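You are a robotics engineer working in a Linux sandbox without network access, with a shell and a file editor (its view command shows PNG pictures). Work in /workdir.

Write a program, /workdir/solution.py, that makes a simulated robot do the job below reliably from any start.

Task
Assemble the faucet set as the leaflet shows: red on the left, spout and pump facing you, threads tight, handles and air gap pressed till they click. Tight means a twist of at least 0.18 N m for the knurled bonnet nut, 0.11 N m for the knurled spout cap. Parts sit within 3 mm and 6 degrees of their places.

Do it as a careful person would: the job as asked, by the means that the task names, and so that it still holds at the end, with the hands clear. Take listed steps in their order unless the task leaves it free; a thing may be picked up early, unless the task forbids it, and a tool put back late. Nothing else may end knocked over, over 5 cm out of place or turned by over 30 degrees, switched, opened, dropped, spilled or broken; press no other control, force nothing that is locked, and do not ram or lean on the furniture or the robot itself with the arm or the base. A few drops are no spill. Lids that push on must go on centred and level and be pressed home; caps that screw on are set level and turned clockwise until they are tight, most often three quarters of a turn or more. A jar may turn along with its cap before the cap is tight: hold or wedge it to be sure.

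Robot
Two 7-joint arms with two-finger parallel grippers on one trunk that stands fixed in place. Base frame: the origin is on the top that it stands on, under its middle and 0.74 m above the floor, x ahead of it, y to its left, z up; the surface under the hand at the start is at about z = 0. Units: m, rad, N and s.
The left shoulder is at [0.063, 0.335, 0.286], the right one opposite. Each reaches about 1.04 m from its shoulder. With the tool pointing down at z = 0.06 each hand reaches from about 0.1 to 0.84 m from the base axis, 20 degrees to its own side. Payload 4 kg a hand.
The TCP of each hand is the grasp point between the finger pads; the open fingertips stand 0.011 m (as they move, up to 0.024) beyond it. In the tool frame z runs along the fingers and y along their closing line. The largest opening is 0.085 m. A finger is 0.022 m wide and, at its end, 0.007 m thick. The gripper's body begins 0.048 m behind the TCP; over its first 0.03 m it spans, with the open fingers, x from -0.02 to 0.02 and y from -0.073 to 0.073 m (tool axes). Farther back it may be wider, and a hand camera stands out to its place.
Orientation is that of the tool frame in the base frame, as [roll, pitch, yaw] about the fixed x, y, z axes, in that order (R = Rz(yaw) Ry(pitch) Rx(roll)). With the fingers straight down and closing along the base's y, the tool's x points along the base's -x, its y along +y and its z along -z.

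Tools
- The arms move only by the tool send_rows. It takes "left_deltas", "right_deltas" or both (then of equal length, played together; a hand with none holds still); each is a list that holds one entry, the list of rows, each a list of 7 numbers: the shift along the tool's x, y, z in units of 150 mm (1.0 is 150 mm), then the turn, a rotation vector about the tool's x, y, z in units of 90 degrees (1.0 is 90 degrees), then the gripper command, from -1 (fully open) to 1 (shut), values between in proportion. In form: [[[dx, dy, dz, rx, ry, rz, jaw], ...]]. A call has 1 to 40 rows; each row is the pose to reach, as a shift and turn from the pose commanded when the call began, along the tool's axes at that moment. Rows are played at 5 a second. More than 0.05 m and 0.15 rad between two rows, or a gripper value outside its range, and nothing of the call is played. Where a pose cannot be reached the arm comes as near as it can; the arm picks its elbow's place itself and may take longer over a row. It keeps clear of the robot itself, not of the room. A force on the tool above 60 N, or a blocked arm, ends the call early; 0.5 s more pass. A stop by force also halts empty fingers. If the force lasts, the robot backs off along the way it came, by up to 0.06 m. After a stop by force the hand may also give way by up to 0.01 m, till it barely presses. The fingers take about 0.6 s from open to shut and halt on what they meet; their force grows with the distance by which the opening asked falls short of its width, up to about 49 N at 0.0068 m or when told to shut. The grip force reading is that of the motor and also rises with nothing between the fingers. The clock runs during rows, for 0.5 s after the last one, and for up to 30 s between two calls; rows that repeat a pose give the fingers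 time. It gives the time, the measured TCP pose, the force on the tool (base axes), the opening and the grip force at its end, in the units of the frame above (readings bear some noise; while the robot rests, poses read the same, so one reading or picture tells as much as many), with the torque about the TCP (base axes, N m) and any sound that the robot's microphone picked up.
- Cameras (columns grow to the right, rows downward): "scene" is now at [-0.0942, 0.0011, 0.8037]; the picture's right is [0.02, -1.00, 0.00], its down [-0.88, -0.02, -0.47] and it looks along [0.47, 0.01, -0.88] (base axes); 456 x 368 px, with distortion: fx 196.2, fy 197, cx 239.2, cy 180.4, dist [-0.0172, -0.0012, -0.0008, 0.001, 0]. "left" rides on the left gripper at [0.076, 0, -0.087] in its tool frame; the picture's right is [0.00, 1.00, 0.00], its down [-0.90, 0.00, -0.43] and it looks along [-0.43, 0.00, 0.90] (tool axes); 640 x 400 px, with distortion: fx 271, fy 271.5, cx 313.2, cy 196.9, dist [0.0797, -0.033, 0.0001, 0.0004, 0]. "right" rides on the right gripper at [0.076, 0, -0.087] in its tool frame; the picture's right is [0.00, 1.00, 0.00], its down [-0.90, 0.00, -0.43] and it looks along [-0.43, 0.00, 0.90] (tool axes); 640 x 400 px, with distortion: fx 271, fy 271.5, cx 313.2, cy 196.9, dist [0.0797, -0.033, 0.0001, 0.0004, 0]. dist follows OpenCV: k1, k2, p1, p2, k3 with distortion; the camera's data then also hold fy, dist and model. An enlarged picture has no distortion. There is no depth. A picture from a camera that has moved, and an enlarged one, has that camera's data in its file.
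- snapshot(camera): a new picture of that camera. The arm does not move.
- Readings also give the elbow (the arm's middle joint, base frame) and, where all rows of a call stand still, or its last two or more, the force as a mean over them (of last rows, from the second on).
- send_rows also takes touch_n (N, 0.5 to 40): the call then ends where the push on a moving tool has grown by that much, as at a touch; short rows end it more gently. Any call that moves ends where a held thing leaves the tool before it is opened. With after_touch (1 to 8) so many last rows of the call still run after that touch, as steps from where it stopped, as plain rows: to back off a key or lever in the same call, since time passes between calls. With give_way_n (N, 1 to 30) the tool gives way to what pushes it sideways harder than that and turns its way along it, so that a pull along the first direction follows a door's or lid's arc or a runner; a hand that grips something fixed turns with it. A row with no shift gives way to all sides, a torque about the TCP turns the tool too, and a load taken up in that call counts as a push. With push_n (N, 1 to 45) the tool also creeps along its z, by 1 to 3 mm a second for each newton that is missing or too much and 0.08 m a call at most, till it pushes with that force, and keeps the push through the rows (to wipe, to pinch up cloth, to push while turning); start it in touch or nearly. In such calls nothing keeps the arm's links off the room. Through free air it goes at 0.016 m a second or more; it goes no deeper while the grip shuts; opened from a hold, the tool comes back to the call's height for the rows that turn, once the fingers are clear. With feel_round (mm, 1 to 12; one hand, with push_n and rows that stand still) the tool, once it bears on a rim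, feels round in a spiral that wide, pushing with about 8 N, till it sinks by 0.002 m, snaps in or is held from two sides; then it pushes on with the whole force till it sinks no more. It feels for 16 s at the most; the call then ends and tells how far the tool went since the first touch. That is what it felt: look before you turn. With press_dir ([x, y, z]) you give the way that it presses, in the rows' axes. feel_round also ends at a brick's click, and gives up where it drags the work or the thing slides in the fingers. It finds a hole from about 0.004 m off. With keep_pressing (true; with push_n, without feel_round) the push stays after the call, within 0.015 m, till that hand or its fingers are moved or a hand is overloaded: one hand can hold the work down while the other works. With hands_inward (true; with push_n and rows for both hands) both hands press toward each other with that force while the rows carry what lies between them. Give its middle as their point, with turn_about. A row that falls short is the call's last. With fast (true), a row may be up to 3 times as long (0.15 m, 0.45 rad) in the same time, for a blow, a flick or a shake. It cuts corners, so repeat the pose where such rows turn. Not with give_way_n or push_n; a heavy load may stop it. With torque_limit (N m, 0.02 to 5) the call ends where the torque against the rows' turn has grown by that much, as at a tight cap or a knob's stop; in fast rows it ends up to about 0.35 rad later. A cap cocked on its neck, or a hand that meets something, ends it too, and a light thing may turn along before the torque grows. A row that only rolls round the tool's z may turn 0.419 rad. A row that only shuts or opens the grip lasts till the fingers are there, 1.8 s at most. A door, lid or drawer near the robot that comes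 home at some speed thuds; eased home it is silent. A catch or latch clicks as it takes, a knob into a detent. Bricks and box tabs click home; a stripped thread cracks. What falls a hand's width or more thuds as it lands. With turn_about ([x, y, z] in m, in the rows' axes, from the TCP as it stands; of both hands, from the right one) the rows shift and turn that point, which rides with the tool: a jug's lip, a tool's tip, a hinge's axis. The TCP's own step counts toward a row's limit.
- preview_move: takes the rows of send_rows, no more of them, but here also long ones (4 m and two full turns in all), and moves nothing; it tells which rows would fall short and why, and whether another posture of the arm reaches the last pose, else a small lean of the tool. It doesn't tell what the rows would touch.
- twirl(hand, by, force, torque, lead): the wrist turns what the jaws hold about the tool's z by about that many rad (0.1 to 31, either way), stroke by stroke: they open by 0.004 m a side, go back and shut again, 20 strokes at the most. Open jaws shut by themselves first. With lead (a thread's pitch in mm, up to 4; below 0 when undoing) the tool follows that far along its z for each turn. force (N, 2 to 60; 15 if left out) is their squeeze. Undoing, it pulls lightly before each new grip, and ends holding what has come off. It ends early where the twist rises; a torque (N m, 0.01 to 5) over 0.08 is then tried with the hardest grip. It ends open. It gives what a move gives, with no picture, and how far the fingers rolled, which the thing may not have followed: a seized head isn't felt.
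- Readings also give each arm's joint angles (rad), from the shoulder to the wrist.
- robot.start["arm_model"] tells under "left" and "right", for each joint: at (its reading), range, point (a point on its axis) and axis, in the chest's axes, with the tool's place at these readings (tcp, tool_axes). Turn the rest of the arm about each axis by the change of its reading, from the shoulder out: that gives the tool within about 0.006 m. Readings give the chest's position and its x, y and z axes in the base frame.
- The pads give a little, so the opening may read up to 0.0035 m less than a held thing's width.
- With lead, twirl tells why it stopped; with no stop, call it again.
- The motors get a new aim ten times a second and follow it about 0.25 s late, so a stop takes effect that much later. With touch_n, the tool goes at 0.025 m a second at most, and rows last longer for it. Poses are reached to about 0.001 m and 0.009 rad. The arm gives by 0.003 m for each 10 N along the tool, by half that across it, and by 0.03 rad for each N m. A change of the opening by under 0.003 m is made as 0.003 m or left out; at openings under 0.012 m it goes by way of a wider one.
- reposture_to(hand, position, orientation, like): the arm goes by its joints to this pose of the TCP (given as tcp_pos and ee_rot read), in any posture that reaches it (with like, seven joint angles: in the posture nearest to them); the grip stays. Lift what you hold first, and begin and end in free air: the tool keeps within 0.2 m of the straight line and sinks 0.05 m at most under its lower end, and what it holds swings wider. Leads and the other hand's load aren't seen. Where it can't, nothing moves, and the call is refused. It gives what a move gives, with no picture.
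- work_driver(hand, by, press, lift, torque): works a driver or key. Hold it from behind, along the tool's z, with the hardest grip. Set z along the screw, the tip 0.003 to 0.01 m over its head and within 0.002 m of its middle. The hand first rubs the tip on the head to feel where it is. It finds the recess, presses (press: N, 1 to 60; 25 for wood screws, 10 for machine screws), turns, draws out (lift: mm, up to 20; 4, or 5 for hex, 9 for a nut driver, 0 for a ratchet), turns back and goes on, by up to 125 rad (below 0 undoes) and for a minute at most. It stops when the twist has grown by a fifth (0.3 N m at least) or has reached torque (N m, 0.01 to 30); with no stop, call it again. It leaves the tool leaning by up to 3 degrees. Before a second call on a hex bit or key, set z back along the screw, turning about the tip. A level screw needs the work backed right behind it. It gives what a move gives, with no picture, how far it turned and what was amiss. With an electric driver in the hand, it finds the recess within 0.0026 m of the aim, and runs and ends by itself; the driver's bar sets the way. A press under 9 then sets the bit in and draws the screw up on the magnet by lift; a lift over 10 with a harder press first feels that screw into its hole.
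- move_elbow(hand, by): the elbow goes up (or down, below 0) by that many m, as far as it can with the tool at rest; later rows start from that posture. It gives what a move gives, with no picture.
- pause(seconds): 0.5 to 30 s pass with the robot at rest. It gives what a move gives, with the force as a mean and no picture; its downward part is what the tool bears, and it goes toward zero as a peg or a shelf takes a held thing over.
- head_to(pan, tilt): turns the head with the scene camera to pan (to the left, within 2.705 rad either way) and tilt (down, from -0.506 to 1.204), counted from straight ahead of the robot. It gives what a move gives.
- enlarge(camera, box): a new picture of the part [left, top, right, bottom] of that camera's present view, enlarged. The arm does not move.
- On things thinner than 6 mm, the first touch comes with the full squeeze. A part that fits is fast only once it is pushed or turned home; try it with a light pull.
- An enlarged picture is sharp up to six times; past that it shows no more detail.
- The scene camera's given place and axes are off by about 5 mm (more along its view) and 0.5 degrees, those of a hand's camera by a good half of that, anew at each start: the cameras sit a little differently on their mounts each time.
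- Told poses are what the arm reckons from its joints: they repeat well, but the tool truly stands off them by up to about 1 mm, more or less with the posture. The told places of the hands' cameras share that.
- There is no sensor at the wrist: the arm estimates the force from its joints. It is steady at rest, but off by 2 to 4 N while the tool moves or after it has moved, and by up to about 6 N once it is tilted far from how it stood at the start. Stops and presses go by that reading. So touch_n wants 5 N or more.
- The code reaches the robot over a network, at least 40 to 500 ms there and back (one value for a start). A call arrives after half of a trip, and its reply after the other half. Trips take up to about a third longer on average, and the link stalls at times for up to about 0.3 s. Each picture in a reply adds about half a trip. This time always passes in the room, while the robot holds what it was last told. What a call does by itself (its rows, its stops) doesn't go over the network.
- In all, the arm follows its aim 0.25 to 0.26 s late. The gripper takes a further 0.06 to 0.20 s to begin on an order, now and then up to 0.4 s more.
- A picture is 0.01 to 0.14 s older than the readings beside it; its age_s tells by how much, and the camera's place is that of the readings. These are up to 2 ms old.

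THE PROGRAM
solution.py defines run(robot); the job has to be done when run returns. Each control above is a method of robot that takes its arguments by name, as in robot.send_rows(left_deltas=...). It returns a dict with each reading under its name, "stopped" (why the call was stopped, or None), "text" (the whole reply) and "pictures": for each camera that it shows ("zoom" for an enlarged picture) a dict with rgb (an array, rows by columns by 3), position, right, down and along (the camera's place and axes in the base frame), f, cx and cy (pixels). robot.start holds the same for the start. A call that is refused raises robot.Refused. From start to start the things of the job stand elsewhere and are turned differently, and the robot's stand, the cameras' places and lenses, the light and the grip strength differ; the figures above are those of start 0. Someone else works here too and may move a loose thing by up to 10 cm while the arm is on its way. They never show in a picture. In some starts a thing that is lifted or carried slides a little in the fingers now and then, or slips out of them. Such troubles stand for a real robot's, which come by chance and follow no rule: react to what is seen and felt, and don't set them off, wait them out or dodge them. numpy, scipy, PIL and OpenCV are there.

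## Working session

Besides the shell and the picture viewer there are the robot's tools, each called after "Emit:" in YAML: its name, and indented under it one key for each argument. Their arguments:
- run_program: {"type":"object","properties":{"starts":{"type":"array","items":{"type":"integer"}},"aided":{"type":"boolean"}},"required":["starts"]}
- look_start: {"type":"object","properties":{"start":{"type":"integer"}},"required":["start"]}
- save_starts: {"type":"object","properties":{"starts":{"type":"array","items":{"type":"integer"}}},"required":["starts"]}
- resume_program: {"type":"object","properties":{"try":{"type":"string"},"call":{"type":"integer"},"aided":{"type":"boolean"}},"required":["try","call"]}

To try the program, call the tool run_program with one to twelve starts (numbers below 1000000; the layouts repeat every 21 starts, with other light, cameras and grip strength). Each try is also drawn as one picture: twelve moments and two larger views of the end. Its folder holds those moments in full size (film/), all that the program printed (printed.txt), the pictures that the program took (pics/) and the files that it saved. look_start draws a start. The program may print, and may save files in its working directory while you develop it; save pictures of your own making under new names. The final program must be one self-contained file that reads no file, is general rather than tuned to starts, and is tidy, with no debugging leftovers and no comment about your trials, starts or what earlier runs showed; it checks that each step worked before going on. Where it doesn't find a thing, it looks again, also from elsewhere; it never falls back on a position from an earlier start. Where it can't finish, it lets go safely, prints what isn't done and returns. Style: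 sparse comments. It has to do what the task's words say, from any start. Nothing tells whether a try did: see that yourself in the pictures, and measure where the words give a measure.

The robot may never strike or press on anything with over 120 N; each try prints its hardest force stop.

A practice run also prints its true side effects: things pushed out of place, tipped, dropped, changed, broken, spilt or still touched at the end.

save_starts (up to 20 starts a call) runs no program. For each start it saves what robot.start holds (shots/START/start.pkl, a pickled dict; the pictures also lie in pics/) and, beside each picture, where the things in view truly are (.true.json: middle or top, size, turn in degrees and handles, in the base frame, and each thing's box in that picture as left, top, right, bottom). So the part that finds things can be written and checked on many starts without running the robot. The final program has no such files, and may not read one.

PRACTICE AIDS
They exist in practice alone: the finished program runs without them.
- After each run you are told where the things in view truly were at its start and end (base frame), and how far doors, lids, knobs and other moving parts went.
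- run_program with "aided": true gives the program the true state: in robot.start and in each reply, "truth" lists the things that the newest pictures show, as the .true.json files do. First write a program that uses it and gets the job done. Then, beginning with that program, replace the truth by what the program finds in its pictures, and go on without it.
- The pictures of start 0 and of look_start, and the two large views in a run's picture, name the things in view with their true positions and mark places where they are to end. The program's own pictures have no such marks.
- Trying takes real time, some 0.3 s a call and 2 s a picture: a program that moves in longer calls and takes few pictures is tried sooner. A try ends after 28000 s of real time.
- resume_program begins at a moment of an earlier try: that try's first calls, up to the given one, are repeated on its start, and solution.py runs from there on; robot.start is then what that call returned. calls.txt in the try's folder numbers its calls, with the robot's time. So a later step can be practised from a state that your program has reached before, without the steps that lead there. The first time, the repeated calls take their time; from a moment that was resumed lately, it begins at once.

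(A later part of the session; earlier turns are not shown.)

```bash
cd /workdir; cat src/50_bench.py
```

```text
# ---------------------------------------------------------------- the bench and plans on it

CELL, CORNER, CELLS = 0.002, np.array([-0.2, -1.0]), (600, 1000)
ROOF = 0.064                # the deck's underside
LEVELS = (0, 0.084, 0.104)  # the tops of bench, deck and deck plate
TAKE_RISE, PUT_RISE = 0.14, 0.06
TAKE_GAPS = (0.007, 0.0035)


def cells(points):
    at = np.clip(((points[..., :2] - CORNER) / CELL).astype(int), 0, np.array(CELLS) - 1)
    return at[..., 0], at[..., 1]


def disc(radius):
    return cv2.getStructuringElement(cv2.MORPH_ELLIPSE, (2 * round(radius / CELL) + 1,) * 2)


class Relief:
    """The height of everything on the bench, also widened by several margins."""
    MARGINS = (0, 0.002, 0.004, 0.008, 0.014, 0.024)
    PRICES = (np.inf, 16, 6, 2.5, 0.8, 0.25, 0)

    def __init__(self, ground, points):
        self.ground, self.points = ground, points
        self.layers = self.widened(points)
        self.top = self.layers[0]

    def widened(self, points):
        top = self.ground.copy()
        np.maximum.at(top, cells(points), points[:, 2].astype(np.float32))
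        return [cv2.dilate(top, disc(margin)) for margin in self.MARGINS]

    def floors(self):
        """The layers of what is lower than the deck."""
        return self.widened(self.points[self.points[:, 2] < ROOF - 0.0005])

    def sunk(self, points, margin):
        return (self.layers[self.MARGINS.index(margin)][cells(points)] - points[..., 2]).max(initial=-1)

    def touching(self, points):
        return (self.layers[1][cells(points)] > points[..., 2]).sum()

    def price(self, points, tucked=False):
        """The price of the least margin round the points; tucked ones may be under the deck."""
        at, z = cells(points), points[..., 2] - 0.001
        for i, margin in enumerate(self.MARGINS):
            clear = self.layers[i][at] < z
            if tucked:
                clear |= (self.floors[i][at] < z) & (z < ROOF - 0.003 - margin)
            if not clear.all():
                return self.PRICES[i]
        return 0


@dataclasses.dataclass
class Stance:
    """A tool pose to work at, with the poses and posture to come from."""
    cost: float = np.inf
    tool: np.ndarray = None
    entry: np.ndarray = None
    hover: np.ndarray = None
    posture: np.ndarray = None
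    opening: float = OPEN


@dataclasses.dataclass
class Move:
    """A way to take a part and slide it free; with a width of 0, to push it with shut fingers."""
    cost: float = np.inf
    arm: Arm = None
    width: float = 0.0
    take: Stance = None
    slide: np.ndarray = None
    seats: bool = False


def cheapest(options):
    return min(options, key=lambda option: option.cost, default=Stance())


class Bench:
    def __init__(self, arms):
        self.arms, self.parts, self.pose = arms, catalogue(), None
        self.valve, self.deck, self.jig = valve_shape(), deck_shape(), jig_shape()
        self.misses = []    # arms with tool poses at which something went wrong
        axes = [c + CELL * (np.arange(n) + 0.5) for c, n in zip(CORNER, CELLS)]
        self.grid = np.stack(np.meshgrid(*axes, 0, indexing='ij'), -1)[:, :, 0].astype(np.float32)
        self.bare, self.cluttered = np.zeros((2, *CELLS), bool)
        self.columns = np.zeros(CELLS, np.float32)
        for foot in [np.zeros(3)] + [arm.links.shoulder for arm in arms]:
            self.columns[np.linalg.norm(self.grid[..., :2] - foot[:2], axis=2) < 0.055] = 0.36

    def place(self, part):
        return self.pose @ shift(0, *np.array(part.place) * MM) @ turn(EZ, part.facing)

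    def seated(self, part, rise=0.0):
        """The part's pose, put straight over its place but turned as it is."""
        return pose(self.place(part)[:3, 3] + EZ * rise) @ turn(EZ, yaw_of(part.pose))

    def things(self, *without):
        fixed = [(shape, self.pose) for shape in (self.valve, self.deck, self.jig) if self.pose is not None]
        return fixed + [(p.shape, p.pose) for p in self.parts if p not in without and p.pose is not None]

    def covers(self, points, margin=0.0):
        """Whether the points are over the bench."""
        return (np.abs(apply(inv(self.pose), points)[..., :2]) < np.array([0.44, 0.64]) - margin).all(-1)

    def under(self, points):
        """Which of the points are under the deck, or nearly."""
        return (np.abs(apply(inv(self.pose), points)) < (0.066, 0.226, ROOF)).all(-1)

    def levels(self, point):
        """The heights on which a part at this point may lie."""
        x, y = np.abs(apply(inv(self.pose), point)[:2])
        return LEVELS[:1 + (x < 0.063 and y < 0.223) + (x < 0.031 and y < 0.133)]

    def level(self, part):
        return min(self.levels(part.middle), key=lambda level: abs(level - part.points()[:, 2].min()))

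    def locate(self, part, T):
        if not part.order:
            x = inv(T)[:3, :3] @ (EX if abs(T[2, 2]) > 0.95 else np.cross(EZ, T[:3, 2]))
            T = T @ turn(EZ, np.arctan2(x[1], x[0]))
        part.pose, footprint = T, np.zeros(CELLS, np.uint8)
        footprint[cells(part.points())] = 1
        self.cluttered &= cv2.dilate(footprint, disc(0.012)) == 0

    def amid_clutter(self, points):
        """Whether the points lie on an unknown thing that is much bigger than they are."""
        labels, at = ndimage.label(self.cluttered)[0], cells(points)
        counts = np.bincount(labels[at], minlength=2)
        label = counts[1:].argmax() + 1
        return counts[label] > 0.5 * len(points) and (labels == label).sum() > 4 * len(set(zip(*at)))

    def note(self, view):
        """Marks where the view shows bare bench, and where something that is no known thing."""
        at, _, inside = view.pixels(self.grid)
        known = np.minimum(view.robot, view.depths(self.things()))
        k = 2 * int(0.004 * view.f / view.eye[2, 3]) + 1
        inside &= (cv2.erode(known, np.ones((k, k), np.uint8))[at] > 8) & self.covers(self.grid)
        wood = view.colours[WOOD][at] > 0.4
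        steep = np.linalg.norm(self.grid[..., :2] - view.eye[:2, 3], axis=2) < 0.5 * view.eye[2, 3]
        self.cluttered[inside] = (~wood & (steep | ~self.bare))[inside]
        self.bare[inside] = ~self.cluttered[inside]

    def clutter(self):
        """Heights for unknown things: those that hide the far edge are tall, and a wide one is the leaning leaflet."""
        if self.pose is None:
            return np.zeros(CELLS, np.float32)
        mask = cv2.morphologyEx(self.cluttered.astype(np.uint8), cv2.MORPH_OPEN, disc(0.006))
        mask = ndimage.binary_fill_holes(mask).astype(np.uint8)
        _, labels, stats, _ = cv2.connectedComponentsWithStats(mask)
        wide = (stats[labels, cv2.CC_STAT_WIDTH] * CELL > 0.25) & (mask > 0)
        run = np.zeros(CELLS, np.float32)
        for i in np.flatnonzero(wide.any(1)):
            run[i] = wide[i] * (CELL + ndimage.maximum_filter1d(run[i - 1], 2 * (i % 2) + 1))
        tall = np.isin(labels, labels[(mask > 0) & ~self.covers(self.grid + EX * 0.02)])
        return np.select([wide, tall], [np.minimum(0.02 + 2.3 * run, 0.29), 0.29], mask * 0.08).astype(np.float32)

    def relief(self, without=None):
        points = [apply(T, shape.skin[:, :3]) for shape, T in self.things(without)]
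        return Relief(np.maximum(self.columns, self.clutter()), np.vstack(points + [-EZ]))

    def room(self, relief, height):
        """How good each cell is to work at: far from all that is higher than height, and in easy reach."""
        taken = (relief.top > height) | ~self.covers(self.grid, 0.03)
        room = np.minimum(cv2.distanceTransform((~taken).astype(np.uint8), cv2.DIST_L2, 5) * CELL, 0.13)
        reach = np.array([np.linalg.norm(self.grid[..., :2] - arm.links.shoulder[:2], axis=2) for arm in self.arms])
        return room - 0.3 * np.maximum(np.abs(reach - 0.47) - 0.14, 0).min(0) - 0.02 * reach.max(0)

    def entry(self, T, opening):
        """The pose from which the last of the way to T runs along the fingers, and whether it leads under the deck."""
        fingers = finger_shape(opening).hull(0.01)
        if T[2, 3] > ROOF + 0.02 or not self.under(apply(T, fingers)).any():
            return T @ shift(z=-0.035), False
        ways = [T @ shift(z=-depth) for depth in (0.035, 0.055, 0.075, 0.1)]
        return next((way for way in ways if not self.under(apply(way, fingers)).any()), ways[-1]), True

    def stance(self, arm, relief, T, width, rise, gaps=(0.0035,)):
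        """What it costs the arm to come down from rise above T and work there."""
        if T[2, 2] > 0.05:
            return Stance()
        options, (entry, tucked) = [], self.entry(T, min(width + 2 * gaps[0], OPEN) if width else 0)
        for room in gaps:
            hand = hand_points(opening := min(width + 2 * room, OPEN) if width else 0)
            price = relief.price(apply(T, hand), tucked)
            if price < np.inf:
                price = max(price, relief.price(apply((T + entry) / 2, hand), tucked), relief.price(apply(entry, hand)))
            options.append((price + 300 * (gaps[0] - room), opening))
        price, opening = min(options)
        q, strain = arm.links.inverse(T) if price < np.inf else (None, 0)
        if q is None:
            return Stance()
        forearm = np.linspace(*arm.links.forward(q)[1][1:], 8)[:, None] + circle(1, 1) * 0.035 - EZ * 0.05
        if relief.sunk(forearm, 0.024) > 0:
            return Stance()
        price += 0.6 * (np.pi - lean_of(T)) ** 2 + 20 * max(np.linalg.norm(T[:3, 3] - arm.links.shoulder) - 0.68, 0)
        price += 4 * sum(other is arm and near(T, miss, 0.03, 0.45) for other, miss in self.misses)
        inward = unit((arm.links.shoulder - T[:3, 3]) * [1, 1, 0])
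        for nearer in (0, 0.04):
            hover = at_height(pose(inward * nearer) @ entry, T[2, 3] + rise)
            above, more = arm.links.inverse(hover, q, 1.0)
            if above is not None and np.abs(above - q).max() < 1.0:
                return Stance(price + (strain + more) / 2 + 50 * nearer, T, entry, hover, above, opening)
        return Stance()

    def slides(self, part, relief):
        """The shifts, shortest first, after which the part can be lifted clear of the deck."""
        points, under = part.points(0.005), self.under
        if not under(points).any() or points[:, 2].min() > 0.015:
            return [np.zeros(3)]
        found = []
        for way in circle(1, 0.39):
            steps = np.outer(np.arange(0.01, 0.16, 0.005), way)
            paths = points + steps[:, None] + EZ * 0.004
            blocked = under(paths).any(1)
            if not blocked[-1]:
                count = np.argmin(blocked) + 2
                path = paths[:count][~under(paths[:count])]
                inward = np.diff(under(paths[:count]).sum(1)).max(initial=0) > 3
                if not inward and relief.sunk(path, 0.002) < 0:
                    found.append(steps[:count][-1])
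        return sorted(found, key=np.linalg.norm)

    def take(self, arm, relief, part, T, grip, slides=(np.zeros(3),)):
        best = cheapest(self.stance(arm, relief, T @ S @ grip.tool, grip.width, TAKE_RISE, TAKE_GAPS) for S in part.twins)
        for slide in slides if best.cost < np.inf else ():
            if relief.price(apply(pose(slide) @ best.tool, hand_points(grip.width))) < np.inf:
                return Move(grip.cost + best.cost, arm, grip.width, best, slide)
        return Move()

    def seatings(self, part, relief):
        """The poses in which the part may go on, each with the price of turning it afterwards."""
        place = self.place(part)
        found = [(0, place @ S) for S in part.twins]
        jutting = part.shape.hull()[np.linalg.norm(part.shape.hull()[:, :2], axis=1) > 0.03]
        for way in (1, -1) if part.order == 1 else ():
            yaws = itertools.takewhile(lambda yaw: relief.sunk(apply(place @ turn(EZ, yaw), jutting), 0.008) < 0,
                                       way * np.arange(15, 166, 15) * DEG)
            found += [(2 + abs(yaw), place @ turn(EZ, yaw)) for yaw in list(yaws)[1::2]]
        return found + [(price + 1, shift(z=part.sinks * MM) @ T) for price, T in found if part.sinks]

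    def layings(self, part, relief, held=None):
        """Poses in which the part may be let go on the bench, each with the price of going on from it."""
        found, merit = [], self.room(relief, 0)
        seaters = self.puts(part, relief, [grip for grip in part.grips if grip.seats], self.seatings(part, relief),
                            part.entry * MM + PUT_RISE)
        ways = [part.resting(rest) for rest in part.rests] + ([] if held is None else [downward() @ held])
        for _ in range(4):
            spot = self.grid[np.unravel_index(merit.argmax(), CELLS)].astype(float)
            merit[np.linalg.norm(self.grid - spot, axis=2) < 0.15] = -1
            for (i, T), yaw in itertools.product(enumerate(ways), np.arange(0, 2 * np.pi, np.pi / 4)):
                goal = part.shape.standing(pose(spot) @ turn(EZ, yaw) @ T)
                price = relief.price(apply(goal, part.shape.hull(0.008)) + EZ * 0.003)
                if price < 1:
                    onward = self.best_move(part, goal, relief, seaters).cost if i < len(part.rests) else np.inf
                    price += min(onward, 20 + 3 * lean_of(T) + 10 * (i == len(part.rests)))
                    twins = part.twins[::1 if part.order else 2] if 0.3 < lean_of(T) < 2.8 else [pose()]
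                    found += [(price + 800 * rise, shift(z=rise) @ goal @ S) for S in twins
                              for rise in ([0] if held is None else [0, 0.004, 0.012, 0.03])]
        return found

    def put(self, arm, relief, tool, width, goals, rise):
        best = Stance()
        for price, goal in sorted(goals, key=lambda option: option[0]):
            if price < best.cost:
                stance = self.stance(arm, relief, goal @ tool, width, rise)
                best = cheapest([best, dataclasses.replace(stance, cost=stance.cost + price)])
        return best

    def puts(self, part, relief, grips, goals, rise):
        """The arms and grips that get the part to one of the goals, the cheapest first."""
        found = [(self.put(arm, relief, grip.tool, grip.width, goals, rise).cost, arm, grip)
                 for arm, grip in itertools.product(self.arms, grips)]
        return sorted((option for option in found if option[0] < np.inf), key=lambda option: option[0] + option[2].cost)

    def best_move(self, part, T, relief, puts, slides=(np.zeros(3),)):
        best = Move()
        for price, arm, grip in puts:
            if price + grip.cost < best.cost:
                move = self.take(arm, relief, part, T, grip, slides)
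                best = cheapest([best, dataclasses.replace(move, cost=move.cost + price)])
        return best

    def pushers(self, part, way, aside):
        """Poses of the shut hand behind the part, or in one of its holes, for a push that way."""
        points, middle = part.points(0.004), part.middle * [1, 1, 0] + aside * np.cross(EZ, way)
        ahead = ((points - middle) @ way)[np.abs((points - middle) @ np.cross(EZ, way)) < (0.008 if aside else 0.014)]
        if not len(ahead):
            return
        behind = ahead.min()
        leans = [pose()] + [turn(axis, lean * DEG) for axis in circle(1, 1) for lean in (15, 30, 45)]
        for side, lean in itertools.product(range(4), leans):
            T = lean @ downward(np.arctan2(way[1], way[0]) + side * np.pi / 2) @ shift(z=-tip_reach(0))
            T = shift(z=-apply(T, hand_points(0))[:, 2].min()) @ T
            for back, up in itertools.product((0.017, 0.026), (0.003, 0.007)):
                yield pose(middle + way * (behind - back) + EZ * up) @ T, back - 0.011
            for hook in part.hooks if lean_of(lean) == 0 and lean_of(part.pose) < 0.1 else ():
                yield pose(apply(part.pose, hook) * [1, 1, 0] + EZ * 0.014) @ T, 0

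    def nudges(self, part, relief, aside):
        """Pushes with shut fingers, so far aside of its middle, priced by the room that they leave the part."""
        everything, room, points = self.relief(), self.room(relief, 0.03), part.points(0.004) + EZ * 0.002
        for way in circle(1, 0.39):
            steps = itertools.takewhile(lambda step: relief.touching(points + step) <= relief.touching(points),
                                        np.outer(np.arange(0.015, 0.08, 0.01), way))
            slide = max(steps, key=lambda step: room[cells(points + step)].mean(), default=np.zeros(3))
            gain = room[cells(points + slide)].mean() - room[cells(points)].mean()
            for (T, run_up), arm in itertools.product(self.pushers(part, way, aside) if gain > 0.004 else (), self.arms):
                take = self.stance(arm, everything if run_up else relief, T, 0, TAKE_RISE)
                if take.cost < np.inf:
                    for stroke in (slide + way * run_up, slide / 2 + way * run_up):
                        price = relief.price(apply(T, hand_points(0)) + np.linspace(0 * way, stroke, 6)[:, None])
                        if price < np.inf and arm.links.inverse(pose(stroke) @ T)[0] is not None:
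                            share = (stroke @ way - run_up) / (slide @ way)
                            yield Move(take.cost + price - 150 * gain * share, arm, 0, take, stroke)

    def plan(self, part, seat=True):
        """The best way to take the part to its place or, failing that, to a better one on the bench."""
        relief = self.relief(part)
        slides = self.slides(part, relief)
        grips = [grip for grip in part.grips
                 if any(self.take(arm, relief, part, part.pose, grip, slides).cost < np.inf for arm in self.arms)]
        puts = self.puts(part, relief, [grip for grip in grips if grip.seats and seat], self.seatings(part, relief),
                         part.entry * MM + PUT_RISE)
        best = dataclasses.replace(self.best_move(part, part.pose, relief, puts, slides), seats=True)
        if grips and best.cost > 12:
            puts = self.puts(part, relief, grips, self.layings(part, relief), PUT_RISE)
            move = self.best_move(part, part.pose, relief, puts, slides)
            best = move if move.cost + 6 < best.cost else best
        if best.cost < np.inf and best.take.cost < 15:
            return best
        pushes = (cheapest(self.nudges(part, relief, aside * MM)) for aside in (0, 12, -12, 24, -24))
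        return next((move for move in pushes if move.cost < np.inf), best)

    def neighbour(self, part):
        """The loose part that lies nearest to this one, if it is near enough to be in the way."""
        tree = cKDTree(part.points(0.006))
        gaps = {p: tree.query(p.points(0.006))[0].min() for p in self.parts
                if p is not part and p.pose is not None and not p.fitted}
        return min((p for p in gaps if gaps[p] < 0.07), key=gaps.get, default=None)

    def follow(self, move, part, before):
        """The move, adapted to where the part is now seen; None if it no longer suits."""
        tool = move.take.tool
        T = min((part.pose @ S @ inv(before) @ tool for S in part.twins), key=lambda T: gap(T, tool)[1])
        take = self.stance(move.arm, self.relief(part), T, move.width, TAKE_RISE, TAKE_GAPS)
        if near(T, tool, 0.02, 0.3) and take.cost < move.take.cost + (20 if near(T, tool, 0.003, 0.1) else 4):
            return dataclasses.replace(move, take=take)
        return None
```

```bash
cd /workdir; cat src/60_worker.py
```

```text
# ---------------------------------------------------------------- moving and looking

class Worker:
    """Moves the hands over the bench and keeps its picture of the bench up to date."""

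    def __init__(self, robot):
        self.cell = Cell(robot)
        self.arms = self.cell.arms
        self.bench = Bench(self.arms)
        self.active = None
        self.posts = []     # the survey's stations: arm, tool pose, posture, and views with the points that they show

    def routes(self, arm, T, q):
        """Ways to T along arcs of the joints, lifted over whatever stands between; the lowest first."""
        relief, points = self.bench.relief(arm.load), np.vstack([hand_points(arm.width), hand_points(arm.opening)])
        if arm.load:
            points = np.vstack([points, apply(arm.held, arm.load.shape.hull())])
        half, options = (arm.joints + q) / 2, []
        middle = arm.links.forward(half)[0]
        vias = [arm.links.inverse(pose((0.42, y, 0.33), R), half, 1.0)[0] for y in (middle[1, 3] / 2, 0.25 * arm.side)
                for R in (middle[:3, :3], downward(yaw_of(middle))[:3, :3])]
        for postures in [(arm.joints, q)] + [(arm.joints, via, q) for via in vias if via is not None]:
            arc = [arm.links.forward(a + (b - a) * t)[0] for a, b in zip(postures, postures[1:])
                   for t in np.linspace(0, 1, int(np.abs(b - a).max() / 0.08) + 2)]
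            arc = [arm.aim] + arc[1:-1] + [T]
            lifts = ndimage.maximum_filter1d([max(relief.sunk(apply(P, points), 0.024) + 0.02, 0) for P in arc], 3)
            options.append((max(*lifts, 0.15), [shift(z=lift) @ P for lift, P in zip(lifts, arc)] + [T]))
        return [route for _, route in sorted(options, key=lambda option: option[0])]

    def travel(self, arm, T, q, opening=OPEN):
        def move(*poses, step=0.045):
            arrived = arm.line(*poses, step=step)
            if self.cell.reading['stopped']:
                raise Trouble('the arm met something on its way')
            return arrived

        if self.active not in (None, arm):
            self.park(self.active)
        self.active = arm
        move(self.routes(arm, T, q)[0][0], step=0.03)
        if not arm.load:
            arm.opening = opening
        for _ in range(4):
            route = next(filter(arm.reaches, self.routes(arm, T, q)), None)
            if route and move(*route):
                break
            way = (0.42, 0.2 * arm.side, 0.42) - arm.aim[:3, 3]
            move(pose(way * (0.15, 0.15, 0.5)) @ arm.aim, pose(way * (0.45, 0.45, 0.8)) @ arm.aim)
        else:
            if not (arm.jump(at_height(T, max(T[2, 3], 0.4)), q) and move(T)):
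                raise Trouble('the arm did not get there')
        if np.abs(arm.joints - q).max() > 0.8:
            arm.jump(T, q)

    def park(self, arm):
        T = shift(0.2, 0.62 * arm.side, 0.42) @ downward(0.6 * arm.side)
        self.active = arm
        self.travel(arm, T, arm.links.inverse(T, arm.joints)[0])
        self.active = None

    def look(self, arm, points, *ignored):
        """A view of the points, knowing what hides them: the robot, its load and other things."""
        view = self.cell.photograph(arm.name, arm.pose @ arm.camera, points)
        if arm.load:
            arm.load.pose = arm.pose @ arm.held
        view.robot = view.depths([(finger_shape(arm.width), arm.pose), (limb_shape(600), pose()),
                                  *self.arms[0].limbs, *self.arms[1].limbs])
        things, k = view.depths(self.bench.things(*ignored)), 2 * int(0.003 * view.f / view.project(points)[1].mean()) + 1
        view.front = np.min([view.robot, things, cv2.erode(things, np.ones((k, k), np.uint8)) + 0.01], axis=0)
        return view

    def overlook(self, point, height, arms=None, yaws=range(-180, 180, 30), slant=pose()):
        """Brings a camera to a new place over the point, looking down past the fingers; gives its arm."""
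        relief, options = self.bench.relief(), []
        for arm, yaw, lean, more in itertools.product(arms or self.arms, yaws, (0, 10, 20, 30), (0, 0.08)):
            inward = unit((arm.links.shoulder - point) * [1, 1, 0])
            T = (pose(point) @ slant @ turn(np.cross(EZ, inward), lean * DEG) @ shift(z=height + more)
                 @ downward(yaw * DEG, -13 * DEG) @ pose(-arm.camera[:3, 3]))
            q, strain = arm.links.inverse(T, arm.joints)
            if q is not None and relief.sunk(apply(T, hand_points(OPEN)), 0.024) < -0.02:
                cost = strain + lean / 10 + 60 * more + 0.1 * np.abs(q - arm.joints).sum() + (arm is not self.active)
                options.append((cost + 9 * near(T, arm.pose, 0.06, 1.0), arm, T, q))
        if not options:
            raise Trouble('no camera gets there')
        _, arm, T, q = min(options, key=lambda option: option[0])
        self.travel(arm, T, q)
        return arm

    def find_deck(self):
        """Finds the deck roughly, with the head's camera."""
        bench, whole = self.bench, Shape(2)
        whole.skin = np.vstack([bench.deck.skin, bench.valve.skin[::4]])
        for pan in (0.0, 0.45, -0.45):
            self.cell.call('head_to', pan=pan, tilt=1.05)
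            eye = eye_of(self.cell.call('snapshot', camera='scene')['pictures']['scene'])
            middle = eye[:3, 3] - eye[:3, 2] * eye[2, 3] / eye[2, 2]
            view = self.cell.photograph('scene', eye, box_around(middle, (0.21, 0.42, 0)))
            for _, T in Plan(view, middle, (0.25, 0.4)).search(whole, pose(), np.arange(-45, 46, 3) * DEG, 2):
                T = fit(view, [(bench.valve, T), (bench.deck, T)], spreads(6, 6, 2, 0.1, 0.1, 2), T) @ T
                colour, share = colouring(view, bench.valve, T)
                if agreement(view, [(bench.valve, T)]) * colour > 0.3 and share > 0.9:
                    bench.pose = shift(*T[:2, 3]) @ turn(EZ, yaw_of(T))
                    return
        raise Trouble('the deck is not to be seen')

    def find_mount(self, arm):
        """Finds how the camera sits on the hand, from the edges of the open pads."""
        for x in (-0.15, -0.12, 0.1):
            self.overlook(apply(self.bench.pose, (x, 0.3 * arm.side, 0)), 0.42, [arm])
            tool, pads = arm.pose, pad_shape(arm.width)
            view = self.look(arm, apply(tool, box_around((0, 0, 0), (0.012, OPEN / 2 + 0.015, 0.02))))
            view.front = view.depths([])
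            frame, spread = pose(tool[:3, 3], view.eye[:3, :3]), spreads(2, 2, 3, 0.25, 0.25, 0.25)
            starts = [pose(depth * MM * view.eye[:3, 2]) @ tool for depth in (0, -4, 4)]
            seen = [fit(view, [(pads, T)], spread, frame, rounds=(1, 0.4, 0.15, 0, 0)) @ T for T in starts]
            scores = [agreement(view, [(pads, T)], 0) for T in seen]
            if max(scores) > 0.6:
                self.cell.mounts[arm.name] = (self.cell.mounts[arm.name] @ inv(view.eye) @ tool
                                              @ inv(seen[np.argmax(scores)]) @ view.eye)
                return
        raise Trouble('the hand camera does not show its fingers')

    def sight_deck(self, arm):
        """The deck's x, y and yaw, as the arm's camera sees them from opposite sides."""
        bench = self.bench
        for yaw in (0, 180):
            self.overlook(apply(bench.pose, (0, 0, 0.1)), 0.3, [arm], range(yaw - 45, yaw + 46, 15))
            view = self.look(arm, apply(bench.pose, box_around((0, 0, 0.11), (0.05, 0.21, 0.03))))
            view.front = view.robot
            T = bench.pose
            for far, angle in ((5, 2.5), (2, 1), (0.7, 0.3)):
                T = fit(view, [(bench.valve, T), (bench.deck, T)], spreads(far, far, 0.3, 0.05, 0.05, angle), T) @ T
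            if agreement(view, [(bench.valve, T), (bench.deck, T)]) > 0.5:
                yield *T[:2, 3], yaw_of(T)

    def guesses(self, plan, part, fallen):
        """Poses of the part in the plan's view, each with its merit."""
        bench, view = self.bench, plan.view
        levels = LEVELS if fallen and view.pixels(apply(bench.pose, bench.deck.hull(0.02)))[2].any() else LEVELS[:1]
        lies = [(level, shift(z=level) @ part.resting(rest)) for rest in part.rests[:None if fallen else part.usual]
                for level in levels]
        for level, T in lies + [(0, T) for T in part.stands]:
            for score, guess in plan.search(part.shape, T, part.yaws(T), 3):
                points = apply(guess, part.shape.hull())
                if level not in bench.levels(points.mean(0)):
                    continue
                seen = match(view, part.shape, [(guess, spreads(3, 3, 0.5, 0.3, 0.3, 4))], rounds=(1, 0))
                if seen.plausible(0.42) and seen.share > 0.15:
                    doubted = bench.amid_clutter(points) or any(np.linalg.norm(seen.pose[:3, 3] - place) < 0.02
                                                                for place in part.refuted)
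                    yield seen.edge * (score * seen.colour * seen.share) ** 0.3 - 0.2 * doubted, part, seen.pose, view

    def identify(self, views, parts, fallen=False):
        """Gives each of the parts the best pose that no other explains better."""
        found = []
        for view in views:
            plan = Plan(view, *view.footprint())
            found += [guess for part in parts for guess in self.guesses(plan, part, fallen)]
        for merit, part, T, view in sorted(found, key=lambda guess: -guess[0]):
            if part.pose is None and merit > 0.36:
                points, others = apply(T, part.shape.hull(0.006)), [p for p in self.bench.parts if p.pose is not None]
                covered = view.depths([(p.shape, p.pose) for p in others if not p.fitted])[view.pixels(points)[0]] < 8
                if covered.mean() < 0.6 and all((cKDTree(p.points(0.006)).query(points)[0] < 0.008).mean() < 0.25
                                                for p in others):
                    self.bench.locate(part, T)

    def survey(self):
        bench, decks, self.posts = self.bench, [], []
        self.find_deck()
        for arm in self.arms:
            self.find_mount(arm)
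            decks += self.sight_deck(arm)
            if decks:
                x, y, yaw = np.mean(decks, axis=0)
                bench.pose = shift(x, y) @ turn(EZ, yaw)
            for y in (0.15 * arm.side, 0.43 * arm.side):
                self.overlook(apply(bench.pose, (0.02, y, 0)), 0.47, [arm], [90 * arm.side + d for d in (0, -10, 10)])
                boxes = [apply(bench.pose, box_around((x, y, 0), (0.25, 0.17, 0))) for x in (-0.1, 0.16)]
                self.posts.append((arm, arm.aim, arm.joints, [(self.look(arm, box), box) for box in boxes]))
        if not decks:
            raise Trouble('the valve body is not where it seemed to be')
        views = [view for *_, sights in self.posts for view, _ in sights]
        self.identify(views, bench.parts)
        for view in views:
            bench.note(view)
            parts = view.depths([(p.shape, p.pose) for p in bench.parts if p.pose is not None])
            view.tones[cv2.erode(parts, np.ones((7, 7), np.uint8)) < 8] = 9
            view.colours = None

    def revisits(self, around):
        """Views from the survey's stations, the nearest first, that show only what has changed since."""
        for arm, T, q, sights in sorted(self.posts, key=lambda post: abs(post[3][0][1][:, 1].mean() - around[1])):
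            self.travel(arm, T, q)
            views = [self.look(arm, box) for _, box in sights]
            for view, (earlier, _) in zip(views, sights):
                view.keep_new(earlier)
            yield views

    def scans(self, around):
        """Views from all over the bench and in under the deck, the likeliest first."""
        bench = self.bench
        looks = [((x, y, 0), 0.44, 0, 0.18) for x in (-0.22, 0.04, 0.28) for y in (-0.45, -0.15, 0.15, 0.45)]
        looks += [((0.04 * side, y, 0), 0.34, 42 * side, 0.12) for side in (-1, 1) for y in (-0.11, 0.11)]
        looks = [(apply(bench.pose, point), *rest) for point, *rest in looks]
        looks.sort(key=lambda look: bench.bare[cells(box_around(look[0], (0.08, 0.1, 0)))].mean() + abs(look[2])
                   if around is None else np.linalg.norm(look[0] - around))
        for point, height, slant, half in looks:
            with contextlib.suppress(Trouble):
                arm = self.overlook(point, height, slant=turn(bench.pose[:3, 1], slant * DEG))
                view = self.look(arm, box_around(point, (half, half, 0)))
                yield [view]
                bench.note(view)

    def seek(self, part):
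        """Looks for the part, however it lies."""
        part.lose()
        for views in itertools.chain([] if part.last is None else self.revisits(part.last), self.scans(part.last)):
            self.identify(views, [p for p in self.bench.parts if p.pose is None and (p is part or p.last is None)], True)
            if part.pose is not None:
                return
        raise Trouble(f'the {part.name} is nowhere to be seen')

    def tumbles(self, view, part):
        """Fits of the part in each way that it can lie, where the view shows its middle."""
        eye, middle, level = view.eye[:3, 3], part.middle, self.bench.level(part)
        for rest in part.rests:
            T = shift(z=level) @ part.resting(rest)
            over = eye + (middle - eye) * (eye - apply(T, part.shape.hull().mean(0)))[2] / (eye - middle)[2]
            yaws = part.yaws(T)
            for yaw in yaws[::len(yaws) // 14 + 1]:
                yield match(view, part.shape, [(shift(*over[:2]) @ turn(EZ, yaw) @ T, spreads(4, 4, 0.3, 0.3, 0.3, 10))])

    def confirm(self, arm, part):
        """Looks closely at the part where it was last seen; tells whether it is there."""
        bench, close = self.bench, spreads(3, 3, 0.3, 0.3, 0.3, 3)
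        view = self.look(arm, box_around(part.points(0.01), 0.02 if part.handled else 0.008), part)
        flat = part.settled(part.pose, bench.level(part))
        trials = [(flat, close)] * int(near(flat, part.pose, 0.008, 10 * DEG))
        trials += [(part.pose, close), (part.pose, spreads(4, 4, 2, 5, 5, 5))]
        seen = match(view, part.shape, trials + [(part.pose, spreads(8, 8, 5, 12, 12, 12))] * part.handled)
        if part.handled:
            other = match(view, part.shape, [(max(self.tumbles(view, part), key=lambda seen: seen.weight).pose, close)])
            seen = other if other.weight > seen.weight + 0.2 and other.plausible() else seen
        for twin in [p for p in bench.parts if p.plain and part.plain and p is not part and not p.fitted]:
            other = match(view, twin.shape, [(at_height(seen.pose, 0), spreads(5, 5, 0.5, 0.3, 0.3, 3))])
            if other.plausible(max(seen.edge + 0.1, 0.6)):
                bench.locate(twin, other.pose)
                return False
        if seen.plausible(0.55):
            bench.locate(part, seen.pose)
        return seen.plausible(0.55)

    def spot(self, arm, part):
        """Looks at the part and its surroundings, and for it if it has gone; tells whether it is in view."""
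        if not self.confirm(arm, part):
            part.lose(refute=True)
            self.seek(part)
            return False
        self.bench.note(self.look(arm, box_around(part.points(0.02), (0.11, 0.11, 0)), part))
        return True

    def sight_load(self, arm):
        """Measures how the part sits in the fingers."""
        part, tool = arm.load, arm.pose
        points = apply(arm.held, part.shape.hull(0.008))
        view = self.look(arm, apply(tool, box_around(points[np.abs(points[:, 0]) < 0.08], 0.008)), part)
        frame, spread = tool @ shift(z=0.008), spreads(1.5, 0.3, 2, 0.5, 3, 0.5)
        fresh = arm.shown is None
        before = arm.held if fresh else arm.shown
        trials = [(tool @ before, spreads(1.5, 0.5, 1.5, 0.4, 1, 0.7) if fresh else spread / 30), (tool @ before, spread)]
        trials += [(frame @ turn(EY, tilt * DEG) @ inv(frame) @ tool @ before, 2.5 * spread) for tilt in (0, 15, -15, 35, -35)]
        seen = match(view, part.shape, trials, frame, 0.08)
        changed = fresh or seen.trial > 0
        if seen.trial > 1:
            seen = match(view, part.shape, [(seen.pose, spread)], frame)
        if seen.edge < 0.4 or seen.colour < 0.1:
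            raise Trouble('it cannot be made out in the fingers')
        if changed:
            # The camera judges distance poorly, so a change along its line of sight counts for less.
            arm.shown, grasp = inv(tool) @ seen.pose, EZ * 0.008
            ray, moved = unit(grasp - arm.camera[:3, 3]), (apply(arm.shown @ inv(before), grasp) - grasp) / MM
            doubt = np.diag([1.5, 0.3, 0.5] if fresh else [2, 1, 2]) + np.outer(*[np.cross(ray, np.cross(moved, ray))] * 2)
            noise = 0.04 * np.eye(3) + (3 if fresh else 1) * np.outer(ray, ray)
            unheeded = noise @ np.linalg.solve(doubt + noise, moved) * MM
            arm.held = pose((arm.held - before)[:3, 3] - unheeded) @ arm.shown
        part.pose = tool @ arm.held

    def sight_place(self, arm, part, error=pose(), doubt=1.5):
        """By how much the part's place, as the camera sees it from here, is off its reckoned pose."""
        bench = self.bench
        centre = bench.place(part)[:3, 3] + EZ * part.entry * MM / 2
        view = self.look(arm, box_around(centre, (0.035, 0.035, 0.015 + part.entry * MM / 2)))
        firm = [p for p in bench.parts if p.fitted and p is not part and p.order not in (1, 2)]
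        view.front = np.minimum(view.robot, view.depths([(p.shape, p.pose) for p in bench.parts
                                                         if p not in firm and p.pose is not None]))
        things = [(bench.valve, bench.pose), (bench.deck, bench.pose)] + [(p.shape, p.pose) for p in firm]
        found = fit(view, [(shape, error @ T) for shape, T in things],
                    spreads(doubt, doubt, 0.2, 0.02, 0.02, 0.1), pose(centre)) @ error
        return found if agreement(view, [(shape, found @ T) for shape, T in things]) > 0.4 else error
```

```bash
cd /workdir; cat src/70_fitter.py; ps aux | grep python | head; cat /tmp/bash_jobs.1000/ecf2d0c0178e/stderr | tail
```

```text
# ---------------------------------------------------------------- the job

PITCH = 1.5


class Fitter(Worker):
    def __init__(self, robot):
        super().__init__(robot)
        self.done = []
        self.aimed = None       # the arm and tool pose of the present attempt

    def approach(self, part, seat):
        """Brings a hand close over the part, looking as it goes, until a plan fits what it sees."""
        bench, stuck = self.bench, 0
        for _ in range(8):
            if part.pose is None:
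                self.seek(part)
            move = bench.plan(part, seat)
            if move.cost == np.inf:
                stuck += self.spot(self.overlook(part.middle * [1, 1, 0], 0.3), part)
                if stuck > 1 and seat and (other := bench.neighbour(part)):
                    self.move_aside(other)
                continue
            arm, before, self.aimed = move.arm, part.pose, (move.arm, move.take.tool)
            self.travel(arm, move.take.hover, move.take.posture)
            if not self.spot(arm, part):
                bench.misses.append(self.aimed)
            elif move := bench.follow(move, part, before):
                before, rise = part.pose, np.clip(part.points()[:, 2].max() - move.take.tool[2, 3], 0, 0.04) + 0.02
                arm.jaws(move.take.opening)
                arm.go(shift(z=rise) @ move.take.entry, step=0.025)
                if not self.confirm(arm, part):
                    bench.misses.append(self.aimed)
                elif move := bench.follow(move, part, before):
                    return move
        part.lose(refute=True)
        raise Trouble('there is no way to take it')

    def reach_in(self, arm, tool):
        arm.aim = arm.pose
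        if not arm.feel(self.bench.entry(tool, arm.opening)[0], tool):
            raise Trouble('the fingers met something on the way down')

    def draw_back(self, arm):
        arm.line(self.bench.entry(arm.aim, arm.opening)[0], step=0.012)

    def fetch(self, part, seat=True):
        """Takes the part up or, where it has no room for that, pushes it to where it has more."""
        move = self.approach(part, seat)
        arm, part.handled = move.arm, True
        arm.jaws(move.take.opening)
        self.reach_in(arm, move.take.tool)
        if not move.width:
            start = arm.pose
            arm.feel(pose(move.slide) @ arm.aim, step=0.003, force=12)
            part.pose = pose((arm.pose - start)[:3, 3] - unit(move.slide) * 0.006) @ part.pose
            arm.line(pose(-unit(move.slide) * 0.004) @ arm.aim, step=0.004)
            self.draw_back(arm)
            return move
        if abs(arm.jaws(0) - move.width) > 0.0045:
            raise Trouble('the fingers did not get it')
        across = (inv(arm.pose) @ move.take.tool)[1, 3]
        arm.load, arm.held, arm.shown = part, shift(y=-across) @ inv(arm.pose) @ part.pose, None
        arm.go(shift(z=0.004) @ arm.aim, step=0.004)
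        if move.slide.any() and not arm.feel(pose(move.slide) @ arm.aim, force=12):
            self.release(arm, move.take.opening)
            raise Trouble('it is caught under the deck')
        arm.go(shift(z=0.035) @ arm.aim, step=0.012)
        self.sight_load(arm)
        return move

    def move_aside(self, part):
        move = self.fetch(part, seat=False)
        if move.width:
            self.lay_down(move.arm)

    def carry(self, arm, goals, rise):
        """Takes the load over the best of the goals; gives that goal and the opening to let go with."""
        put = self.bench.put(arm, self.bench.relief(arm.load), inv(arm.held), arm.width, goals, rise)
        if put.cost == np.inf:
            raise Trouble('it cannot be put there as it sits in the fingers')
        self.aimed, hover = (arm, put.tool), at_height(put.tool, put.hover[2, 3])
        q = arm.links.inverse(hover, put.posture, 1.0)[0]
        self.travel(arm, *((put.hover, put.posture) if q is None else (hover, q)))
        return put.tool @ arm.held, put.opening

    def release(self, arm, opening):
        part, arm.load = arm.load, None
        if part:
            part.pose = arm.pose @ arm.held
        arm.jaws(opening)
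        self.draw_back(arm)

    def lay_down(self, arm):
        part = arm.load
        for _ in range(3):
            planned = arm.held
            goal, opening = self.carry(arm, self.bench.layings(part, self.bench.relief(part), planned), PUT_RISE)
            try:
                self.sight_load(arm)
            except Trouble:
                break
            if near(planned, arm.held, 0.004, 6 * DEG):
                break
        arm.feel(part.shape.standing(goal, -0.008) @ inv(arm.held), step=0.003, force=7)
        self.release(arm, opening)
        part.pose = part.settled(part.pose, 0)

    def line_up(self, arm, part, goal):
        """Lowers the load by eye to just over its way in; gives the goal as seen, or None if the load slid."""
        planned, error = arm.held, pose()
        height = self.bench.place(part)[2, 3] + (part.entry + 6) * MM
        for doubt in (1.5, 0.6, 0.4, 0.4):
            self.sight_load(arm)
            if not near(planned, arm.held, 0.004, 6 * DEG):
                return None
            error = self.sight_place(arm, part, error, doubt)
            above = at_height(error @ goal, height)
            if near(part.pose, above, 0.0025, 2 * DEG):
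                break
            arm.go(shift(z=0.015) @ above @ inv(arm.held), step=0.02)
            arm.feel(above @ inv(arm.held))
        return error @ goal

    def peck(self, arm):
        """Sets the load down lightly round about what stops it, until it finds its way in."""
        stop = arm.pose
        for i in range(1, 28):
            aside = pose(turn(EZ, 2.4 * i)[:3, 0] * 0.00062 * np.sqrt(i + 2)) @ stop
            arm.play([at_height(arm.aim, stop[2, 3] + 0.002)] + [shift(z=up * MM) @ aside for up in (2, 2, 0, -2.4, -2.4)])
            if arm.pose[2, 3] < stop[2, 3] - 0.0009:
                return True
        return False

    def sink(self, arm, part, goal):
        """Lowers the load onto its place, giving way to what guides it; tells whether it got there."""
        home, tool = self.bench.place(part)[2, 3], goal @ inv(arm.held)
        let_fall = goal[2, 3] > home + 0.003
        slack = max(min((part.entry - part.stands_off) / 2, 6), part.sinks) * MM

        def excess():
            return (arm.pose @ arm.held)[2, 3] - max(goal[2, 3] + 0.003, home + part.stands_off * MM + slack)

        start, calm, bottom = arm.pose, arm.force, tool[2, 3] - (0 if let_fall else 0.003)
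        arm.aim, planned, goals = start, arm.held, [at_height(tool, start[2, 3] - 0.004)]
        for _ in range(6):
            if arm.feel(*goals, at_height(tool, bottom), step=0.0025, force=6) and let_fall:
                break
            before, goals = excess(), []
            arm.push(9)
            side = (arm.force - calm) * [1, 1, 0]
            if excess() > 0:
                self.sight_load(arm)
            if excess() <= 0 or not near(planned, arm.held, np.inf, 4 * DEG):
                break
            if np.linalg.norm(side) > 3.5:
                arm.line(pose(side * 0.00015 + EZ * 0.001) @ arm.aim)
            elif excess() > before - 0.002 and not self.peck(arm):
                break
            tool = arm.aim
        self.sight_load(arm)
        if excess() > 0:
            arm.line(at_height(arm.aim, start[2, 3] + 0.01), step=0.008)
            self.sight_load(arm)
            return False
        return True

    def seat(self, arm, part):
        bench, blocked = self.bench, 0
        for _ in range(5):
            goal, opening = self.carry(arm, bench.seatings(part, bench.relief(part)), part.entry * MM + PUT_RISE)
            goal = self.line_up(arm, part, goal)
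            if goal is None:
                continue
            if self.sink(arm, part, goal):
                self.release(arm, opening)
                part.pose = self.bench.seated(part, part.stands_off * MM)
                return self.check(arm, part, part.stands_off)
            blocked += 1
            if blocked == 2:
                break
        raise Trouble('it does not go on')

    def inspect(self, arm, part, high=0.0):
        """Tells whether the part is seen to sit on its place, at most so many mm too high."""
        place = self.bench.place(part)
        for again in (False, True):
            if again:
                arm = self.overlook(part.middle, 0.24)
            view = self.look(arm, box_around(part.points(0.01), 0.008), part)
            frame = pose(place[:3, 3] + EZ * (part.middle - place[:3, 3]))
            trials = [(part.pose, spreads(1.5, 1.5, 1.5, 0.7, 0.7, 3)), (part.pose, spreads(4, 4, 4, 5, 5, 8))]
            trials += [(shift(z=rise) @ part.pose, spreads(4, 4, 4, 6, 6, 10)) for rise in (0.008, 0.016)]
            trials += [(part.pose @ turn(EZ, yaw * DEG), spreads(2, 2, 2, 1, 1, 10)) for yaw in (20, -20, 40, -40) if part.order]
            seen = match(view, part.shape, trials, frame, 0.12)
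            off = inv(place) @ seen.pose
            if seen.plausible() and np.less([np.hypot(*off[:2, 3]), off[2, 3], lean_of(off)],
                                          [0.006, (high + 3) * MM, 4 * DEG]).all():
                part.pose = seen.pose
                part.pose = self.bench.seated(part, high * MM)
                return True
        if seen.plausible():
            part.pose = seen.pose
        return False

    def check(self, arm, part, high=0.0):
        part.fitted = self.inspect(arm, part, high)
        if not part.fitted:
            raise Trouble('it does not sit right')

    def come_over(self, part, grips, turns=(0.0,)):
        """Brings a hand over the fitted part, for a grip with room for these turns; gives the tool's goal."""
        bench, options = self.bench, []
        relief = bench.relief(part)
        for arm, grip, S in itertools.product(self.arms, grips, part.twins):
            T = part.pose @ S @ grip.tool
            stances = [bench.stance(arm, relief, about(part.pose[:3, 3], turn(EZ, a)) @ T, grip.width, 0.08, (0.005,))
                       for a in turns]
            cost = max(stance.cost for stance in stances) + grip.cost + (arm is not self.active)
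            if cost < np.inf:
                options.append((cost + 0.2 * np.abs(stances[0].posture - arm.joints).sum(), arm, stances[0]))
        if not options:
            raise Trouble('there is no room to get at it')
        _, arm, stance = min(options, key=lambda option: option[0])
        self.aimed = arm, stance.tool
        self.travel(arm, stance.hover, stance.posture)
        error = self.sight_place(arm, part)
        arm.jaws(stance.opening)
        arm.go(shift(z=0.005) @ error @ stance.entry, step=0.02)
        return arm, error, error @ stance.tool

    def screw(self, part, by):
        """Screws the part down or, below 0, up; tells whether it got tight and how far the fingers rolled."""
        grip = cheapest(part.grips)
        grip = dataclasses.replace(grip, tool=shift(z=0.002) @ grip.tool)
        arm, _, tool = self.come_over(part, [grip], (0, 1.0, -1.0))
        self.reach_in(arm, tool)
        rolled = 0
        for _ in range(4 if by > 0 else 1):
            arm.call('twirl', hand=arm.name, by=by, force=20, torque=part.torque * (1 if by > 0 else 3),
                     lead=np.sign(by) * PITCH)
            rolled += abs(self.cell.reading.get('fingers rolled', 0))
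            if tight := 'rose to the torque' in self.cell.reading['text']:
                break
        self.release(arm, grip.width + 0.012)
        return tight, rolled

    def tighten(self, part):
        tight, rolled = self.screw(part, 30)
        part.pose = self.bench.seated(part)
        if not tight:
            self.check(self.active, part, part.stands_off)
            raise Trouble('it does not get tight')
        if rolled < 10 and not self.inspect(self.active, part):
            self.screw(part, -22)
            part.fitted = False
            raise Trouble('it jammed on its thread')

    def press(self, part):
        tips = Grip(shift(z=part.shape.hull()[:, 2].max()) @ downward() @ shift(z=-tip_reach(0)), 0, 0, True)
        arm, _, tool = self.come_over(part, [tips])
        arm.feel(shift(z=-0.01) @ tool, step=0.003, force=7)
        for force in (30, 45):
            if not self.cell.clicked:
                arm.push(force)
        if not self.cell.clicked:
            arm.line(shift(z=-0.018) @ arm.aim, step=0.001)
        arm.aim = arm.pose
        arm.line(shift(z=0.045) @ arm.aim, step=0.015)
        arm.jaws(OPEN)
        part.pose = self.bench.seated(part)
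        if not self.cell.clicked:
            self.check(arm, part, part.stands_off)
            raise Trouble('it did not click')

    def face(self, part):
        """Swivels the part until it stands as in the leaflet; tells whether that was needed."""
        for turned in range(4):
            angle = wrap(yaw_of(self.bench.place(part)) - yaw_of(part.pose), 2 * np.pi / part.order)
            if abs(angle) < 3 * DEG:
                return turned > 0
            arm, error, tool = self.come_over(part, [grip for grip in part.grips if grip.seats], np.linspace(0, angle, 4))
            self.reach_in(arm, tool)
            width, swivel = arm.jaws(0), about(apply(error, part.pose[:3, 3]), turn(EZ, angle / 20))
            arm.play([np.linalg.matrix_power(swivel, i + 1) @ tool for i in range(20)], touch_n=15)
            part.pose = arm.pose @ inv(tool) @ part.pose
            self.release(arm, width + 0.01)
            part.pose = self.bench.seated(part, part.stands_off * MM)
            self.check(arm, part, part.stands_off)
        raise Trouble('it does not turn as the leaflet shows')

    def install(self, part):
        for _ in range(5):
            if part.fitted:
                break
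            move = self.fetch(part)
            self.cell.clicked = False
            if move.seats:
                self.seat(move.arm, part)
            elif move.width:
                self.lay_down(move.arm)
        if not part.fitted:
            raise Trouble('it cannot be taken in a way that fits')
        if part.order == 1 or part.order == 4 and not self.cell.clicked:
            self.face(part)
        if part.torque:
            self.tighten(part)
        if part.clicks and not self.cell.clicked:
            self.press(part)

    def review(self):
        """Looks the finished faucet over and turns back what has swung aside."""
        named = {part.name: part for part in self.bench.parts}
        for part in (named['spout'], named['soap pump']):
            if not self.inspect(self.overlook(part.middle, 0.24), part):
                raise Trouble(f'the {part.name} is not seen in its place')
            if self.face(part) and part is named['spout']:
                self.tighten(named['spout cap'])

    def let_go(self):
        """Frees the hand at work, laying down what it holds or looking where that has fallen."""
        arm = self.active
        if arm is None or self.bench.pose is None:
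            return
        part = arm.load
        if part and arm.width > 0.003:
            self.lay_down(arm)
            return
        self.release(arm, min(arm.width + 0.01, OPEN))
        if part and np.hypot(*(part.pose - self.bench.place(part))[:2, 3]) < 0.05:
            part.pose = guess = self.bench.seated(part, part.stands_off * MM)
            part.fitted = self.inspect(self.overlook(part.middle, 0.24), part, part.stands_off)
            if part.pose is not guess:
                return
        if part:
            part.lose()

    def persist(self, name, step, *arguments):
        """Tries a step until it has worked, clearing up after each failure."""
        for attempt in range(9):
            try:
                if attempt:
                    self.let_go()
                step(*arguments)
                self.done.append(name)
                return
            except Exception as trouble:
                print(f'{name}: {trouble}')
                self.bench.misses += [self.aimed] * (self.aimed is not None)
                self.aimed = None
        raise Trouble(f'gave up on the {name}')

    def give_up(self):
        """Lays down what a hand still holds or, failing that, lowers it until it touches and lets go."""
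            self.let_go()
        for arm in [arm for arm in self.arms if arm.load]:
            with contextlib.suppress(Trouble):
                arm.feel(at_height(arm.aim, 0))
            self.release(arm, min(arm.width + 0.01, OPEN))

    def clear_hands(self):
        for arm in sorted(self.arms, key=lambda arm: arm is not self.active):
            self.park(arm)

    def work(self):
        steps = [('survey', self.survey), *[(part.name, self.install, part) for part in self.bench.parts],
                 ('last look', self.review)]
        try:
            self.persist('start', self.clear_hands)
            for step in steps:
                self.persist(*step)
        except Trouble as trouble:
            print(f'Not done, since it {trouble}:', ', '.join(name for name, *_ in steps if name not in self.done))
            self.give_up()
        with contextlib.suppress(Trouble):
            self.persist('end', self.clear_hands)


def run(robot):
    Fitter(robot).work()
agent     1803  0.0  0.0   4320  2672 ?        S    02:22   0:00 grep python
```

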